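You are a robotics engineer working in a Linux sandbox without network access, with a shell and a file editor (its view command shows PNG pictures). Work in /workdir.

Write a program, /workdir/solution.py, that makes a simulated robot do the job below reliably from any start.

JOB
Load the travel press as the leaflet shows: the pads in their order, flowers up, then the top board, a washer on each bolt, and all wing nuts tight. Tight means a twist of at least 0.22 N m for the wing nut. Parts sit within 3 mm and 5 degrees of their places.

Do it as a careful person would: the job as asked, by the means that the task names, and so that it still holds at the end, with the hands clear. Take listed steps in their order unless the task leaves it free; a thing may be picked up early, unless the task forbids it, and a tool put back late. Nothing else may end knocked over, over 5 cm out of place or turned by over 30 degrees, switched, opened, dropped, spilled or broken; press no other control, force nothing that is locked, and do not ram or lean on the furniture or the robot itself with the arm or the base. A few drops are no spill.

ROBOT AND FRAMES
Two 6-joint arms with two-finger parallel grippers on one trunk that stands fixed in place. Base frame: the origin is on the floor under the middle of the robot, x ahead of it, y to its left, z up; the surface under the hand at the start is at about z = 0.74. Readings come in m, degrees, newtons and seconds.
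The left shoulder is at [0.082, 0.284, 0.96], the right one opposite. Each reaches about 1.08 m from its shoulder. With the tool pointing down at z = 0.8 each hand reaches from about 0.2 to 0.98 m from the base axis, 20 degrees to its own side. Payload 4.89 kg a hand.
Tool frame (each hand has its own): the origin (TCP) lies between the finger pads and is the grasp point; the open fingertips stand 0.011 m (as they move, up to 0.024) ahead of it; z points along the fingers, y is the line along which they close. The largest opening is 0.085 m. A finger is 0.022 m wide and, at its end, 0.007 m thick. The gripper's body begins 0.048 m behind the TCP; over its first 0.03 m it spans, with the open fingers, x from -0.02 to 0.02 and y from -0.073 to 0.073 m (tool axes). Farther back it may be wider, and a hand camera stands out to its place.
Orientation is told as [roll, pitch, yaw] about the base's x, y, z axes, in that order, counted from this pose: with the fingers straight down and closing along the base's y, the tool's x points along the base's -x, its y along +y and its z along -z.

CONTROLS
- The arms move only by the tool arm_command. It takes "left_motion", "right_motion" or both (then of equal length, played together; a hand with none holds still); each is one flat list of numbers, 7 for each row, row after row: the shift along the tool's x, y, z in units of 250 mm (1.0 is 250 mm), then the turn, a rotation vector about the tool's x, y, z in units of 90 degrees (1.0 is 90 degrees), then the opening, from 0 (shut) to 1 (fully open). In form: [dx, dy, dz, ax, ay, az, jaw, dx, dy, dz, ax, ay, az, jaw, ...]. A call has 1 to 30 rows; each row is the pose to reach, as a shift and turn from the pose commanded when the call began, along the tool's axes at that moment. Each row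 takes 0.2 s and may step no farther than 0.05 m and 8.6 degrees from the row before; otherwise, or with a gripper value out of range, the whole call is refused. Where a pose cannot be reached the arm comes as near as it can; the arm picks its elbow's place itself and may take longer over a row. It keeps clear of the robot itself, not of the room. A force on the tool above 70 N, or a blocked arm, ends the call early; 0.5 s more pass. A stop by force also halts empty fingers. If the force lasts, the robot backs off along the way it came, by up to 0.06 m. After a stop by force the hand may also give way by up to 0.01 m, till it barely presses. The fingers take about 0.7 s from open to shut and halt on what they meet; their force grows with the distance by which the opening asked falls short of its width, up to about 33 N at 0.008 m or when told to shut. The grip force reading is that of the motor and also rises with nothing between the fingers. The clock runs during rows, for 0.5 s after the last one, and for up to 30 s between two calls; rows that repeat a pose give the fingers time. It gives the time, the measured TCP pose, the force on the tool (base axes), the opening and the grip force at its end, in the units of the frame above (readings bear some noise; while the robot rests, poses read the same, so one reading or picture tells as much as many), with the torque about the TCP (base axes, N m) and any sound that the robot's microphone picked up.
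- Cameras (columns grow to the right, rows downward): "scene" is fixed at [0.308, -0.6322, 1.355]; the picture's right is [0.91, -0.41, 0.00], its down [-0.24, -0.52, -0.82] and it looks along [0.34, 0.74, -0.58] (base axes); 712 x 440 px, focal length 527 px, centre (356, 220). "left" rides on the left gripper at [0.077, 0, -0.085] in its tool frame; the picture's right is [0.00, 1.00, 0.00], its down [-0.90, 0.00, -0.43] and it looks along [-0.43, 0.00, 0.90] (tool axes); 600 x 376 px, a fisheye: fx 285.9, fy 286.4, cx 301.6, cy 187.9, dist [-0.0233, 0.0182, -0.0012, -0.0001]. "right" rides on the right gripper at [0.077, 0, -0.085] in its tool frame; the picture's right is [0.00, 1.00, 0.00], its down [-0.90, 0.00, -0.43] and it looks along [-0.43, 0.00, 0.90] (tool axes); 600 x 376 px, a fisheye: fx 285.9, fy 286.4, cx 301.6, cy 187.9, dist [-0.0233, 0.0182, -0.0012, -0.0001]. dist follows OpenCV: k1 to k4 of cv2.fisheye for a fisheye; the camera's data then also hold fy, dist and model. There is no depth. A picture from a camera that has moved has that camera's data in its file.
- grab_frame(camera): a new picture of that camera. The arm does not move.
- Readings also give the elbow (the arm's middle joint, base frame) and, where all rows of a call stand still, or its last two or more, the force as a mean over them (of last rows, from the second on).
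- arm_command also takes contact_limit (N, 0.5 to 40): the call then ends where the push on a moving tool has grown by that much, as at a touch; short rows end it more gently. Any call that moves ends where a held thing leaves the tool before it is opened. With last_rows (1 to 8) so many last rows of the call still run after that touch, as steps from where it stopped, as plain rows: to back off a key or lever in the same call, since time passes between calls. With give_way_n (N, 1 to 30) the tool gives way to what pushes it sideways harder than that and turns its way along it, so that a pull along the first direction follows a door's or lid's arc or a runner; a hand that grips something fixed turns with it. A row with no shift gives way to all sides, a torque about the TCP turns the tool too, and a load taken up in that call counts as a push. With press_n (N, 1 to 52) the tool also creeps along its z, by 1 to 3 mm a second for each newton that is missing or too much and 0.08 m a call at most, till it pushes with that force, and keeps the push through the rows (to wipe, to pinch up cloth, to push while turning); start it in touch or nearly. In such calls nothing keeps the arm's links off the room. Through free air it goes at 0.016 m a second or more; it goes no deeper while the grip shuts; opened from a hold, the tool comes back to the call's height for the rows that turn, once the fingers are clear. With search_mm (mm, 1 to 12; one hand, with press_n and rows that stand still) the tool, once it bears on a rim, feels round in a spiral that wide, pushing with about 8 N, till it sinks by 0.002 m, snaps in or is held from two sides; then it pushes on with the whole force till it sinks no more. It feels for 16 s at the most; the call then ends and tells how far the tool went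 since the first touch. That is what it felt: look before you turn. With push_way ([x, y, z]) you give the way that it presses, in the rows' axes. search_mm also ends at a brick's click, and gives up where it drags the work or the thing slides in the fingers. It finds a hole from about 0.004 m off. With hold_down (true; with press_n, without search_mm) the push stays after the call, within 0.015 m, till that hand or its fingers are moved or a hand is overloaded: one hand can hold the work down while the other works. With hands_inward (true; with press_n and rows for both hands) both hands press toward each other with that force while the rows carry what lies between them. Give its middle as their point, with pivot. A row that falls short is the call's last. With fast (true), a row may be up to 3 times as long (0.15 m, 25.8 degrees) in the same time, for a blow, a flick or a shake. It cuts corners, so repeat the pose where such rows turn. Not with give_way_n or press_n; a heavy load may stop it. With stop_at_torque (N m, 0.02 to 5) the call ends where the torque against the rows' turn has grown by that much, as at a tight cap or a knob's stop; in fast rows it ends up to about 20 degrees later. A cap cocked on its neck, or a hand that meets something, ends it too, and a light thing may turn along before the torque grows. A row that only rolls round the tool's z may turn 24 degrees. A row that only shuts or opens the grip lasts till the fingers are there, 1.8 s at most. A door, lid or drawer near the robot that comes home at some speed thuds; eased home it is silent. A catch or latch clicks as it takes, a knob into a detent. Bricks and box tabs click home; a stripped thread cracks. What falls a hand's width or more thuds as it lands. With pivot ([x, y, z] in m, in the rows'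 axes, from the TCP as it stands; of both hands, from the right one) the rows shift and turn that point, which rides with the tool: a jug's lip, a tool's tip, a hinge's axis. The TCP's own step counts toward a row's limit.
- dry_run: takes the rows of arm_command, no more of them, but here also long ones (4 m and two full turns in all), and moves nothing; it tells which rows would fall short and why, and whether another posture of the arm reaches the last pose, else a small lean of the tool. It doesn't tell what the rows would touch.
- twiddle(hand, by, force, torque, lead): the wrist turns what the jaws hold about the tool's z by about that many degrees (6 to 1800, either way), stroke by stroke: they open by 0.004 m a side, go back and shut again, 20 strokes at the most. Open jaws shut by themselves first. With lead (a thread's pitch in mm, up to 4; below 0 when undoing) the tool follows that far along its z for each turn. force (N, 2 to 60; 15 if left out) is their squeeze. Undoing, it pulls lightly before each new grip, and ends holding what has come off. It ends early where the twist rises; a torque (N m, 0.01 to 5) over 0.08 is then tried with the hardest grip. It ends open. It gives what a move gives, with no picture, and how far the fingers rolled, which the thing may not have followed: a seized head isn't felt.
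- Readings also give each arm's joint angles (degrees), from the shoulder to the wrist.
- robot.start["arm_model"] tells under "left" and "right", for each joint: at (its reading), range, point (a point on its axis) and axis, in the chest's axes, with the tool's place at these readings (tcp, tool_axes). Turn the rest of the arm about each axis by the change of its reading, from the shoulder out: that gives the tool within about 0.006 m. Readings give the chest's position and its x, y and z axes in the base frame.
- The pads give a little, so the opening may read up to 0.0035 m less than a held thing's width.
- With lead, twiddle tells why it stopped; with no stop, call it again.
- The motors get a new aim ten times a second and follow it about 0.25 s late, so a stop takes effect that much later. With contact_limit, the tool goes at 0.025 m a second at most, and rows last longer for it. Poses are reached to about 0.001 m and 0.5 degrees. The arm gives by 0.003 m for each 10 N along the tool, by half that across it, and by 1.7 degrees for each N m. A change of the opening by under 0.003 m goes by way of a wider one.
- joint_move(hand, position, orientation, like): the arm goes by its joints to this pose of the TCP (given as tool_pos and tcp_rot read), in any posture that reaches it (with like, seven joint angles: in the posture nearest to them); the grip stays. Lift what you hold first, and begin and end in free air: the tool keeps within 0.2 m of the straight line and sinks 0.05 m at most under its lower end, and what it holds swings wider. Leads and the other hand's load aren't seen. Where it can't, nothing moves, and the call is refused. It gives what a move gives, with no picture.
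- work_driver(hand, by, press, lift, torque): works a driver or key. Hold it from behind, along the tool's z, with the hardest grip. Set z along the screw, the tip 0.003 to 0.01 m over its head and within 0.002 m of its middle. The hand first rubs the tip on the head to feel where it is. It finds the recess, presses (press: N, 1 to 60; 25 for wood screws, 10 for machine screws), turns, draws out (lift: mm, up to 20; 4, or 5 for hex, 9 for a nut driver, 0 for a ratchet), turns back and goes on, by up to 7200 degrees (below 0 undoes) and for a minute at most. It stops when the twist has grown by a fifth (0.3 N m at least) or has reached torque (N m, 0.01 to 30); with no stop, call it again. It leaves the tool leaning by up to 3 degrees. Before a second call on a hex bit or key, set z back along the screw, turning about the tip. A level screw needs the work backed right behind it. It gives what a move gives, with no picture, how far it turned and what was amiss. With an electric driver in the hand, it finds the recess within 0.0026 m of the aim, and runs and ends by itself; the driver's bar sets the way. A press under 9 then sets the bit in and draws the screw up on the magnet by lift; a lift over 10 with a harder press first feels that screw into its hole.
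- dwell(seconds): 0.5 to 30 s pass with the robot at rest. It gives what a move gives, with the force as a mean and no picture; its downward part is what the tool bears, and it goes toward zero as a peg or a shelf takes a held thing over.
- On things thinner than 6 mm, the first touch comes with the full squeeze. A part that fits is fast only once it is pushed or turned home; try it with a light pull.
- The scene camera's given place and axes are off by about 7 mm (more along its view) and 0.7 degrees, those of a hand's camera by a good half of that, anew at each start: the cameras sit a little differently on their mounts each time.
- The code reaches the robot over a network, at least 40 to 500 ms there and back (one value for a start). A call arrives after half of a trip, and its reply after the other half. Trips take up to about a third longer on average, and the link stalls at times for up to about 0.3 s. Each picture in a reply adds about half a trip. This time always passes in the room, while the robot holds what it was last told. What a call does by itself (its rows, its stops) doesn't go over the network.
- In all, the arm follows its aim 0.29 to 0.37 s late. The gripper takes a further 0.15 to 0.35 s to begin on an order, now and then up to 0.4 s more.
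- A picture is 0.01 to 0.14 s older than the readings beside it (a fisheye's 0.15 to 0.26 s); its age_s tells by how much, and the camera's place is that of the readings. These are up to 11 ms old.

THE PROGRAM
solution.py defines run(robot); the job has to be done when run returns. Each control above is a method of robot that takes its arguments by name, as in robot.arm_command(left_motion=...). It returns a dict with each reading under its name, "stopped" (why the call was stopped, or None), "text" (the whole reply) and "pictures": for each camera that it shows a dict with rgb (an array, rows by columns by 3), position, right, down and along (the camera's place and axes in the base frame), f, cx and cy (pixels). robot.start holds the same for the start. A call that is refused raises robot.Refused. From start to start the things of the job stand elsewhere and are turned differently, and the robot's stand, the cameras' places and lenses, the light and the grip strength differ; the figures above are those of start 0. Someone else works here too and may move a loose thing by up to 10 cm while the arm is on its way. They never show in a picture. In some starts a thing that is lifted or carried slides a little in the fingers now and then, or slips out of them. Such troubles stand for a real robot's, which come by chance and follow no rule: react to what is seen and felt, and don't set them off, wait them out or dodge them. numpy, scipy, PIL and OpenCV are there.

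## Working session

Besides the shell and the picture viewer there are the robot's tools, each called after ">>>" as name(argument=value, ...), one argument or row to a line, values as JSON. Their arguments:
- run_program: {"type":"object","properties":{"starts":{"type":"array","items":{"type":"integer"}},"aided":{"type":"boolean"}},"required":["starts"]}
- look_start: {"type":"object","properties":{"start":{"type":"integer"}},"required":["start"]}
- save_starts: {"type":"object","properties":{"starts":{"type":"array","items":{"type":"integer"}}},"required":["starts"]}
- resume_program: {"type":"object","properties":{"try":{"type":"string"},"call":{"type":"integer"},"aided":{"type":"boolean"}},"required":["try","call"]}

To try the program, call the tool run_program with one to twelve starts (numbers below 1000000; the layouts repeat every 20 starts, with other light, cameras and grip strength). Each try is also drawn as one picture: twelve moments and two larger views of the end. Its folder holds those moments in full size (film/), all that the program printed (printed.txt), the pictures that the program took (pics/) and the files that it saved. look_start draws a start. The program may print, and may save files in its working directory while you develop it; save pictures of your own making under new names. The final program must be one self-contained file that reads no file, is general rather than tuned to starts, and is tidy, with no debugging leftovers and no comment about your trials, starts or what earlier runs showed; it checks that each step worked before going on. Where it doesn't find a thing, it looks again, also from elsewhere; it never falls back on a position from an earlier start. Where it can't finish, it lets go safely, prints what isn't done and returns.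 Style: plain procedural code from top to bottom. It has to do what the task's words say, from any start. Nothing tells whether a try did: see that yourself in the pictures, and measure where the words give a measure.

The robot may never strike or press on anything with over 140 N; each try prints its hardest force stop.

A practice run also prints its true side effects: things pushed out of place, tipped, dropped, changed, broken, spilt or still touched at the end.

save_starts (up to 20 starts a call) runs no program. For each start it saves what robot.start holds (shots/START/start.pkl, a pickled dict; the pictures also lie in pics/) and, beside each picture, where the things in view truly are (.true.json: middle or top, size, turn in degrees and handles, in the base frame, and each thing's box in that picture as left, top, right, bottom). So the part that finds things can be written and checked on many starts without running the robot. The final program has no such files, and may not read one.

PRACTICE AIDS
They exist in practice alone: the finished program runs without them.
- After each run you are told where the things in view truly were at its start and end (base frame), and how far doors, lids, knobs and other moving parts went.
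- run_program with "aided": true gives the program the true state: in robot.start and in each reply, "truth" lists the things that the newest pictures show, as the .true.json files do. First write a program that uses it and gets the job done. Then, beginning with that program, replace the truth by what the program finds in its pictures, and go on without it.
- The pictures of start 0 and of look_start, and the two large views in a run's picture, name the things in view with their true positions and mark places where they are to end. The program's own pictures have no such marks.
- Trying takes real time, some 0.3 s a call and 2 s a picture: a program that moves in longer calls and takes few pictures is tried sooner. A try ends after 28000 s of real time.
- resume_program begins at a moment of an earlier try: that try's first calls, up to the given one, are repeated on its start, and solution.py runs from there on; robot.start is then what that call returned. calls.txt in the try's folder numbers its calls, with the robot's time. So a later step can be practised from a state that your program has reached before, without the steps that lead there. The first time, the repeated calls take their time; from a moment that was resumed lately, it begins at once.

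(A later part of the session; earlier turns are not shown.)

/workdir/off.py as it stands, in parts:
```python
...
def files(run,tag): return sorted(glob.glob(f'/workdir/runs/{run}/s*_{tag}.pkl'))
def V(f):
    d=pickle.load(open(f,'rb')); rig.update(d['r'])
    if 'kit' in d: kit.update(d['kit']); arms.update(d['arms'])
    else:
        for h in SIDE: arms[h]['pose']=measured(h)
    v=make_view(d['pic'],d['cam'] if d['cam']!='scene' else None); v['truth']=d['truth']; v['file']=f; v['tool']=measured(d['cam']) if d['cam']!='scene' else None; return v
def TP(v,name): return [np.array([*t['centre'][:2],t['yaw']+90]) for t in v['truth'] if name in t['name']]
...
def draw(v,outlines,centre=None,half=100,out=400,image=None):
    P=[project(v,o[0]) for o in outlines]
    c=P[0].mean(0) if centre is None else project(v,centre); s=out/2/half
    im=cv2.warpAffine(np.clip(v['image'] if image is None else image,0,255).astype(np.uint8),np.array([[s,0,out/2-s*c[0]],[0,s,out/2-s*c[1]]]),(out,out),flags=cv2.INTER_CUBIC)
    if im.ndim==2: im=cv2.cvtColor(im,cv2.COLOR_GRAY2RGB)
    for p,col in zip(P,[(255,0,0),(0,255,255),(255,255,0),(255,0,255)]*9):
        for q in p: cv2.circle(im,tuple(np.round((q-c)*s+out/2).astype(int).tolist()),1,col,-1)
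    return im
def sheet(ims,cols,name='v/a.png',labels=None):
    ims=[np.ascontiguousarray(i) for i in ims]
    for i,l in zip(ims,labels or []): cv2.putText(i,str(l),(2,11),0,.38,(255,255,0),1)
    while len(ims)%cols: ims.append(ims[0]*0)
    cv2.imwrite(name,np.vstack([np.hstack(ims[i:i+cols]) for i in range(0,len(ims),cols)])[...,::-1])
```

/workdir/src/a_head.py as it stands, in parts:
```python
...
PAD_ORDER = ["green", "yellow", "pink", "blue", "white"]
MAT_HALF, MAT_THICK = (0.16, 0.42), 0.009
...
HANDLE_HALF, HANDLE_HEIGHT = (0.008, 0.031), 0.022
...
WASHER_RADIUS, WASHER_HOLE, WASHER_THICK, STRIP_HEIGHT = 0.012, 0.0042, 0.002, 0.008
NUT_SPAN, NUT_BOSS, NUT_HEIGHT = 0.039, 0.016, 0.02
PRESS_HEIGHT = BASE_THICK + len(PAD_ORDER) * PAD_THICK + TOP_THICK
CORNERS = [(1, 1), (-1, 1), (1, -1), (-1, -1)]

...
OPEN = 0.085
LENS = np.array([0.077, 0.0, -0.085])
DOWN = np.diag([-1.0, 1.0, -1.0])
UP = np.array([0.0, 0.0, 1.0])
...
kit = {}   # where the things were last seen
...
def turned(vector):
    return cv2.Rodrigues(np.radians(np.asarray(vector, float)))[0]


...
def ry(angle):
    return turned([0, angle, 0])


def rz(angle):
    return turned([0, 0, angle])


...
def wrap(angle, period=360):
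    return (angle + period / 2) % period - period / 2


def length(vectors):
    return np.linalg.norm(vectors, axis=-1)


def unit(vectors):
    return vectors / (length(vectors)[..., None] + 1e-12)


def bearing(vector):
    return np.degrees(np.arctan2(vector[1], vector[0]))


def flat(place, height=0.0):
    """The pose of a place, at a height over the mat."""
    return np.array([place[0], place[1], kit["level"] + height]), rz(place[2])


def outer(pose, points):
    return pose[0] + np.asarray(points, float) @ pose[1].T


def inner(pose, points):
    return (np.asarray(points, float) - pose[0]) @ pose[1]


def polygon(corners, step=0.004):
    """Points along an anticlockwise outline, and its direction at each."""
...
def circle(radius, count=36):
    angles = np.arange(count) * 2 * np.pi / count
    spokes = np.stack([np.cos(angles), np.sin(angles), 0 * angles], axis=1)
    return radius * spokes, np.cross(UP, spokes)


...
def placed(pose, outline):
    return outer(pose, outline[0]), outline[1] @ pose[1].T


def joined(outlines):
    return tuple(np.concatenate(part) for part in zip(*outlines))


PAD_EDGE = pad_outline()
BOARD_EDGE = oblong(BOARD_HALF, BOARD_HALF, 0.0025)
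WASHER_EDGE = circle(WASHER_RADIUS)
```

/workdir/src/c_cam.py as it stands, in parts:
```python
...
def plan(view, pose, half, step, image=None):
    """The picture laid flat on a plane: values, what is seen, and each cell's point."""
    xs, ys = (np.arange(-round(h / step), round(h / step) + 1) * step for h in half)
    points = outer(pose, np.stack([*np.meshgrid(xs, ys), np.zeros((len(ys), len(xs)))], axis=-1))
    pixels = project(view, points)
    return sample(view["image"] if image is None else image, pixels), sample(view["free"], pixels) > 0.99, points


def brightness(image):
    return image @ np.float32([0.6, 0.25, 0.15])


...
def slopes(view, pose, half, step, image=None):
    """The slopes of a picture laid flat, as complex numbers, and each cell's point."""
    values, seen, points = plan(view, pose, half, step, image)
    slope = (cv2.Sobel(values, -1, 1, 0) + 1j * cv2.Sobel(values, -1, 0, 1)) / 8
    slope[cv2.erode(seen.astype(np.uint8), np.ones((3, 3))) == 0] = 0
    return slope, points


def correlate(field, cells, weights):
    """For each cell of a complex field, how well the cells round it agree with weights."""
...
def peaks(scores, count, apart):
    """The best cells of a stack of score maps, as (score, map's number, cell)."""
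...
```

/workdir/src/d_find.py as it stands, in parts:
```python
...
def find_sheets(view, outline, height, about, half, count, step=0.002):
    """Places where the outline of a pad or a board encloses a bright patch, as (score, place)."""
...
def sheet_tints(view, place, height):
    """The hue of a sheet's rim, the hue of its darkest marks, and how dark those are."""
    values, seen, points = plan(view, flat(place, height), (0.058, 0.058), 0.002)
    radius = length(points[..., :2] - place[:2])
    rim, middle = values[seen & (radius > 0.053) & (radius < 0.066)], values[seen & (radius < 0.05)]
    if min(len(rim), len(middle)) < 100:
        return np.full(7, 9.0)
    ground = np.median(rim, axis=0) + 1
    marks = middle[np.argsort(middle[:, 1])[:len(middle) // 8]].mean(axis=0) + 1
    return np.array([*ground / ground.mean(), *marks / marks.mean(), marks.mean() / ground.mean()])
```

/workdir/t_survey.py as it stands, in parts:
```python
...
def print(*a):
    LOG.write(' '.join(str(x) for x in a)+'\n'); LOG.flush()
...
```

```bash
cd /workdir && python - <<'E'
s=open('src/a_head.py').read()
s=s.replace('''NUT_SPAN, NUT_BOSS, NUT_HEIGHT = 0.039, 0.016, 0.02
''','''NUT_SPAN, NUT_HEIGHT, NUT_HOLE, PITCH = 0.039, 0.02, 0.0045, 0.00125
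BOSS_RADIUS, BOSS_HEIGHT, WING_HALF = 0.0074, 0.009, 0.0019
WING = np.array([(7, 1.5), (12, 4), (19.3, 12.5), (19.3, 17.5), (15.5, 20), (11, 18.5), (6.5, 9)]) / 1000
''')
s=s.replace('''CORNERS = ''','''TINTS = {"green": [1.01, 1.12, 0.87, 1.00, 1.25, 0.75, 0.22], "yellow": [1.30, 1.14, 0.56, 1.13, 0.76, 1.11, 0.22],
         "pink": [1.19, 0.89, 0.92, 1.23, 0.92, 0.85, 0.40], "blue": [0.88, 1.00, 1.12, 1.43, 0.67, 0.90, 0.30],
         "white": [1.05, 1.01, 0.94, 1.06, 1.01, 0.93, 0.43], "base": [1.18, 1.04, 0.78, 1.23, 1.04, 0.73, 0.43],
         "top": [1.18, 1.04, 0.78, 1.29, 1.07, 0.64, 0.22]}
CORNERS = ''')
s=s.replace("LENS = np.array([0.077, 0.0, -0.085])","LENS = np.array([0.077, 0.0, -0.085])")
s=s.replace('''WASHER_EDGE = circle(WASHER_RADIUS)
''','''WING_EDGE = polygon(WING, 0.0012)
''')
open('src/a_head.py','w').write(s)
s=open('src/d_find.py').read()
s=s.replace("marks.mean() / ground.mean()])","0.5 * marks.mean() / ground.mean()])")
s+='''def sheet_edges(name, place, height, eye):
    """The top edges of a pad or board that stand against the ground as seen from an eye, in its own axes."""
    points, ways = PAD_EDGE if name in PAD_ORDER else BOARD_EDGE
    away = ((inner(flat(place, height), eye) - points) * np.cross(ways, UP)).sum(axis=1) < 0
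    return points[away] - UP * (0 if name in PAD_ORDER else 0.001), ways[away]


def widened(view, outline, blur):
    """An outline as blur and glare widen it."""
    points, ways = outline
    return points + np.cross(ways, UP) * blur * length(points - view["pose"][0])[:, None], ways


def see_sheet(view, name, about, height, half=0.03):
    """The place of a pad or board whose top is at a height, and how well it shows; or None."""
    alike = PAD_ORDER if name in PAD_ORDER else ["base", "top"]
    outline = PAD_EDGE if name in PAD_ORDER else BOARD_EDGE
    for score, place in find_sheets(view, outline, height, about, half, 6):
        tints = sheet_tints(view, place, height)
        if score > 0.42 and tints[0] < 3 and min(alike, key=lambda each: length(tints - TINTS[each])) == name:
            place[2] = about[2] + wrap(place[2] - about[2], 90)
            edges = sheet_edges(name, place, height, view["pose"][0])
            numbers, share = fit([view], [brightness(view["image"])],
                                 lambda n, view: widened(view, placed(flat(n, height), edges), n[3]),
                                 [*place, 0.001], [0.003, 0.003, 2, 0.001])
            if share > 0.55:
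                return numbers[:3], score
    return None


def handle_yaw(view, place, height):
    """The top board's yaw such that its dark handle lies along its y."""
    def shade(yaw):
        values, seen, _ = plan(view, flat((*place[:2], yaw), height + HANDLE_HEIGHT), (0.004, 0.026), 0.002)
        return np.median(brightness(values))
    return min((place[2], place[2] + 90), key=shade)


def round_edges(toward, radius, hole, height):
    """The edges of a ring or a pin on the z axis that show in a direction."""
    rim, ways = circle(radius, int(radius * 5000) + 8)
    near, far = (height, 0) if toward[2] > 0 else (0, height)
    edges = [(rim + UP * near, ways)]
    if hole:
        edges.append((rim[::2] * hole / radius + UP * near, ways[::2]))
    if height * length(toward[:2]) > 0.002:
        edges.append((rim[rim @ toward > 0] + UP * far, ways[rim @ toward > 0]))
        line = np.linspace(0.1, 0.9, 7)[:, None] * UP * height
        edges += [(line + side * radius * unit(np.cross(UP, toward)), line * 0 + UP) for side in (1, -1)]
    return joined(edges)


def washer_edges(toward):
    points, ways = round_edges(toward, WASHER_RADIUS, WASHER_HOLE, WASHER_THICK)
    return points - UP * WASHER_THICK / 2, ways


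def nut_edges(toward):
    """The edges of a wing nut that show in a direction; its wings lie along y, its middle at the origin."""
    edges = [round_edges(toward, BOSS_RADIUS, NUT_HOLE, BOSS_HEIGHT)]
    outward = np.cross(WING_EDGE[1], UP)
    for side, face in CORNERS:
        axes = np.array([[0, side, 0], [0, 0, 1], [0, 0, 0]])
        shows = (face * toward[0] > 0) | (outward @ axes @ toward > 0.3)
        edges.append((WING_EDGE[0][shows] @ axes + [face * WING_HALF, 0, 0], WING_EDGE[1][shows] @ axes))
        edges.append((WING[3:6] @ axes[:2] + [face * WING_HALF / 2, 0, 0], np.tile([1.0, 0, 0], (3, 1))))
    points, ways = joined(edges)
    rays = points[:, None] + np.arange(0.001, 0.04, 0.001)[:, None] * toward
    radius = length(rays[..., :2])
    in_boss = (radius < BOSS_RADIUS - 2e-4) & (radius > NUT_HOLE + 2e-4) & (np.abs(rays[..., 2] / BOSS_HEIGHT - 0.5) < 0.48)
    profile = np.stack([np.abs(rays[..., 1]), rays[..., 2], 0 * radius], axis=-1)
    in_wing = (profile @ outward.T - (WING_EDGE[0] * outward).sum(axis=1)).max(axis=-1) < -2e-4
    shows = ~(in_boss | in_wing & (np.abs(rays[..., 0]) < WING_HALF - 2e-4)).any(axis=1) & (np.abs(ways @ toward) < 0.9)
    return points[shows] - UP * NUT_HEIGHT / 2, ways[shows]


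def match_shape(views, shape, rots, about, half, step=0.0007, count=1):
    """Poses, level with a point and round it, at which a metal part's edges show best, as (score, pose)."""
    scores = 0
    for view in views:
        slope, points = slopes(view, (about, np.eye(3)), (half + 0.03,) * 2, step)
        grain = (slope ** 2).sum(axis=-1)
        grain /= np.abs(grain) + 25
        toward, maps = unit(view["pose"][0] - about), []
        for rot in rots:
            spots, ways = (part - part[:, 2:] * toward / toward[2] for part in placed((0, rot), shape(toward @ rot)))
            ways = unit(ways)
            maps.append(correlate(grain, spots[:, :2] / step, (1j * ways[:, 0] - ways[:, 1]) ** 2))
        scores = scores + np.array(maps) / len(views)
    scores[:, np.abs(points - about).max(axis=-1) > half] = -1
    return [(score, (points[cell], rots[which])) for score, which, cell in peaks(scores, count, 0.015 / step)]


def fit_shape(views, shape, pose, doubt):
    """Lay a metal part's edges on those in the pictures; the doubt is told in the part's own axes."""
    edges = {id(view): shape(unit(inner(pose, view["pose"][0]))) for view in views}

    def moved(numbers):
        return outer(pose, numbers[:3]), pose[1] @ turned(numbers[3:])

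    numbers, share = fit(views, [view["image"] for view in views], lambda n, view: placed(moved(n), edges[id(view)]),
                         np.zeros(6), doubt, (3, 2, 1.5))
    return moved(numbers), share


def see_nut(views, about, half):
    """The pose of a loose nut near a point, standing or lying, on the mat or beside it, and how well it shows."""
    standing = [rz(yaw) for yaw in range(0, 180, 10)]
    lying = [rz(yaw) @ ry(90) for yaw in range(0, 360, 10)]
    _, (spot, _) = match_shape(views[:1], nut_edges, standing + lying, flat([*about[:2], 0], 0.004)[0], half, 0.001)[0]
    found = [match_shape(views, nut_edges, rots, flat([*spot[:2], 0], height - drop)[0], 0.01)[0]
             for rots, height in ((standing, NUT_HEIGHT / 2), (lying, BOSS_RADIUS)) for drop in (0, MAT_THICK)]
    score, pose = max(found, key=lambda each: each[0])
    pose, share = fit_shape(views, nut_edges, pose, [0.002] * 3 + [5] * 3)
    return pose, score, share, [f[0] for f in found]


'''
open('src/d_find.py','w').write(s)
E
cat > t4.py <<'E'
from off import *
ims=[];L=[]
for s in (0,3,5,9,12,13,18):
    for f in files(f'007_start{s}','nuttop'):
        v=V(f); N=[t for t in v['truth'] if 'wing' in t['name']]
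        t=min(N,key=lambda t:length(np.array(t['centre'][:2])-v['pose'][0][:2]))
        if t['centre'][2]>.8: continue
        t0=time.time(); pose,sc,sh,al=see_nut([v],np.array(t['centre']),.03)
        e=placed(pose,nut_edges(unit(inner(pose,v['pose'][0]))))
        ims.append(draw(v,[e],pose[0],44,190)); L.append(f"{s} {wrap(bearing(pose[1][:,1])-t['yaw'],180):.0f} {max(al[:2]):.2f} {max(al[2:]):.2f} {sh:.2f} t{np.degrees(np.arccos(pose[1][2,2])):.0f}")
print(time.time()-t0)
sheet(ims,7,labels=L)
E
python t4.py
```

```text
0.6727509498596191
```

View /workdir/v/a.png

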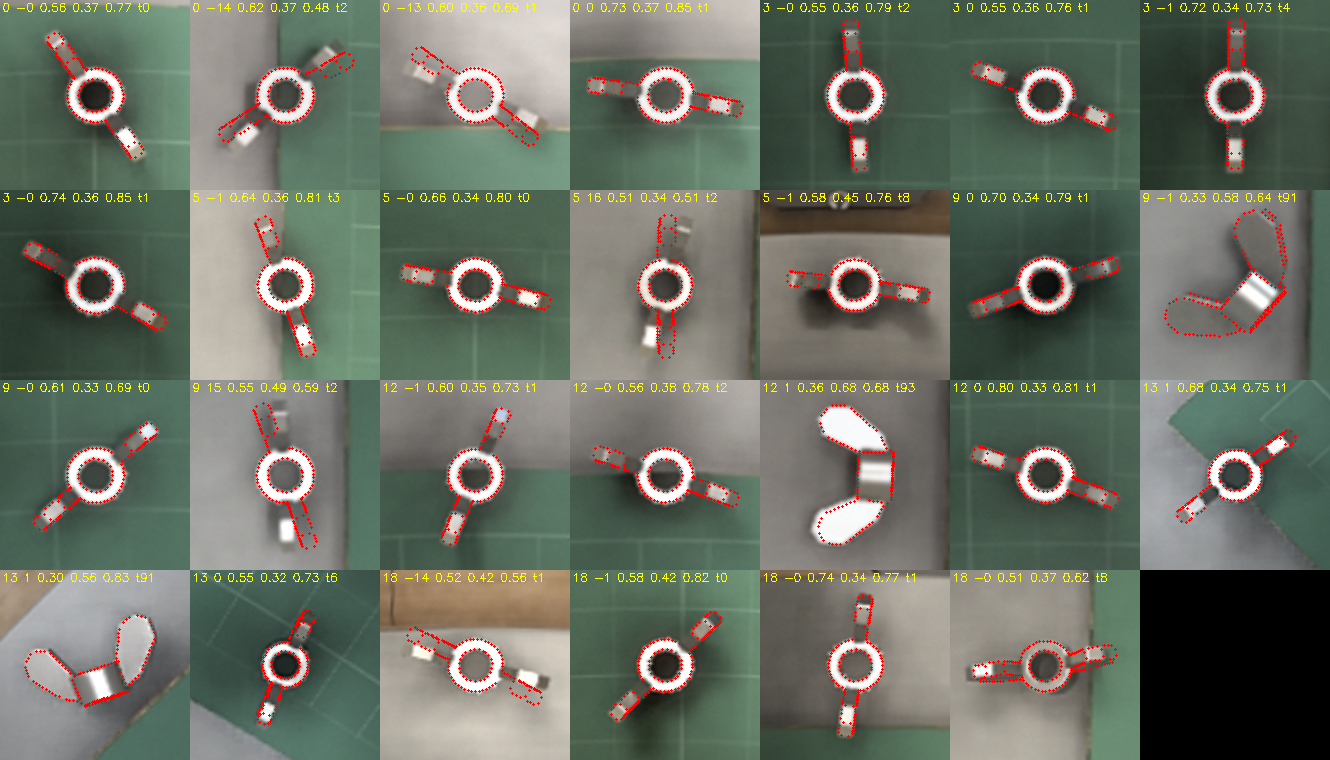

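```bash
cd /workdir && sed -i 's/BOSS_RADIUS, BOSS_HEIGHT, WING_HALF = 0.0074/BOSS_RADIUS, BOSS_HEIGHT, WING_HALF = 0.0076/' src/a_head.py && python - <<'E'
s=open('src/d_find.py').read()
s=s.replace("range(0, 180, 10)]","range(0, 180, 4)]").replace("range(0, 360, 10)]","range(0, 360, 8)]")
s=s.replace("grain /= np.abs(grain) + 25","grain /= np.abs(grain) + 40")
s+='''def metal_spots(view, count=14, step=0.0015):
    """Points on the table or the mat where something small, grey and jagged shows."""
    under = flat([*view["pose"][0][:2], 0], 0.004)
    half = 0.8 * (view["pose"][0][2] - under[0][2])
    slope, points = slopes(view, under, (half, half), step, view["image"].min(axis=-1))
    values, _, _ = plan(view, under, (half, half), step)
    gaudy = (np.ptp(values, axis=-1) > 0.25 * values.max(axis=-1)) & (values[..., 0] > values[..., 1])
    grain = slope ** 2 / (np.abs(slope) ** 2 + 60) * (cv2.dilate(np.uint8(gaudy), np.ones((5, 5))) == 0)
    size, real, imaginary = (cv2.GaussianBlur(np.float32(part(grain)), (0, 0), 0.008 / step)
                             for part in (np.abs, np.real, np.imag))
    jagged = (size - np.hypot(real, imaginary)) * on_free_ground(points)
    return [(score, points[cell]) for score, _, cell in peaks([jagged], count, 0.028 / step) if score > 0.02]


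'''
open('src/d_find.py','w').write(s)
E
cat > t5.py <<'E'
from off import *
import off
ims=[];L=[]
def ofg(p):
    q=inner(flat(kit['mat']),p); ok=(np.abs(q[...,0])<.25)&(np.abs(q[...,1])<.55)
    for pl in KN: ok&=np.abs(inner(flat(pl),p)[...,:2]).max(-1)>.07
    return ok
off.on_free_ground=ofg
rots=[rz(y) for y in range(0,180,7)]+[rz(y)@ry(90) for y in range(0,360,12)]
for s in (0,3,5,9,12,13,18):
    kit['mat']=TP(V(files(f'007_start{s}','survey')[0]),'base')[0]
    for f in files(f'007_start{s}','search')+files(f'007_start{s}','right_survey'):
        v=V(f); N=[t for t in v['truth'] if 'wing' in t['name']]
        KN=TP(v,'base')+TP(v,'pad')+TP(v,'press top'); out=[]; t0=time.time()
        for sc,p in metal_spots(v,10):
            m,(q,_)=match_shape([v],nut_edges,rots,p,.012,.001)[0]
            t=min([t for t in v['truth'] if 'wing' in t['name'] or 'washer' in t['name']] or [dict(centre=[9,9,9])],key=lambda t:length(np.array(t['centre'][:2])-q[:2]))
            out.append((m,f"{t['name'][:2].upper() if length(np.array(t['centre'][:2])-q[:2])<.02 else ''}{m*100:.0f}/{sc*100:.0f}"))
        n=sum(np.abs(np.array(t['centre'][:2])-v['pose'][0][:2]).max()<.2 for t in N)
        print(s,n,*[o for _,o in sorted(out)[::-1][:8]])
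print(time.time()-t0)
E
python t4.py; python t5.py
```

```text
1.34672212600708
0 2 WI60/49 WI54/56 WI51/59 WA49/14 WA39/28 WI37/23 36/30 33/17
0 2 WI61/37 WI56/57 WI56/55 WI45/46 35/21 WI33/18 28/14 WI27/18
0 2 WI57/59 WI53/57 35/20 WI33/12 31/12 WI30/26 30/13 WI28/12
0 3 WI61/66 WI56/58 WI51/57 WI48/50 WA45/25 WA45/53 WA40/43 WA40/41
3 2 WI62/44 WI55/41 WA45/6 39/14 WI33/13 WI30/18 26/8 21/7
3 4 WI62/57 WI54/57 WI48/54 WI48/58 WA44/19 WI25/17 25/15 21/15
3 2 WI58/55 WI49/51 WA38/12 33/17 WA26/9 23/9 WI23/11 23/13
3 4 WI57/54 WI56/56 WI54/59 WI50/58 WA48/33 WA45/25 WA42/35 WA42/24
5 1 WI55/61 40/15 37/21 36/10 32/22 WI32/10 31/15 31/26
5 2 WI66/55 WI56/52 WI43/50 WI39/39 WI28/36 27/30 26/12 WI24/18
5 2 WI58/58 WI55/55 WI47/34 WI41/12 37/19 36/20 32/15 WI27/33
5 1 WI55/55 WI52/60 WA45/20 WA44/18 WA42/29 WI38/51 35/25 31/32
9 1 WI55/57 WA50/13 39/13 38/17 36/10 WI34/10 24/22 WI23/10
9 1 WI60/60 WI44/52 WA39/32 WI34/40 WI33/17 31/27 WI26/29 26/18
9 3 WI64/56 WI51/52 WA43/24 WI34/49 32/15 30/18 30/17 WI25/13
9 1 WI56/59 WA51/48 WI46/55 WA44/35 WA43/43 WA40/50 34/25 26/37
12 2 WI55/65 WI54/55 WA41/31 40/14 39/16 34/18 WI31/19 30/24
12 3 WI60/59 WI55/53 WI55/59 WA42/31 WI38/33 31/22 28/18 26/23
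12 2 WI62/55 WI61/50 WA33/26 33/16 31/13 WI30/21 WI29/19 28/20
12 2 WI56/59 WI55/54 WI48/57 WA46/27 WA43/36 WA41/40 40/27 WI36/46
13 0 43/53 WI35/52 35/14 WA30/17 WA30/28 WI29/15 28/17 27/24
13 3 WI63/65 WI57/56 WI45/64 WI32/32 WI31/43 WI28/26 28/22 WA26/27
13 4 WI66/56 WI64/66 WI55/48 WI50/55 WI35/25 WI31/17 WI31/18 28/18
13 3 WI55/55 WI54/58 WI53/64 WA41/22 WA40/25 WI38/47 WI37/24 WA37/34
18 2 WI54/53 WI54/55 WA44/20 33/20 WA33/19 32/18 28/18 WI24/11
18 2 WI61/57 WI58/51 WA49/19 WI48/46 WA42/22 WI41/54 WA41/19 35/23
18 2 WI62/54 WA41/18 WA39/18 34/22 WA33/17 WI33/54 WI33/18 33/18
18 2 WI60/50 WI57/47 WI48/47 WA44/38 42/25 WA38/24 WA38/30 33/30
2.616218328475952
```

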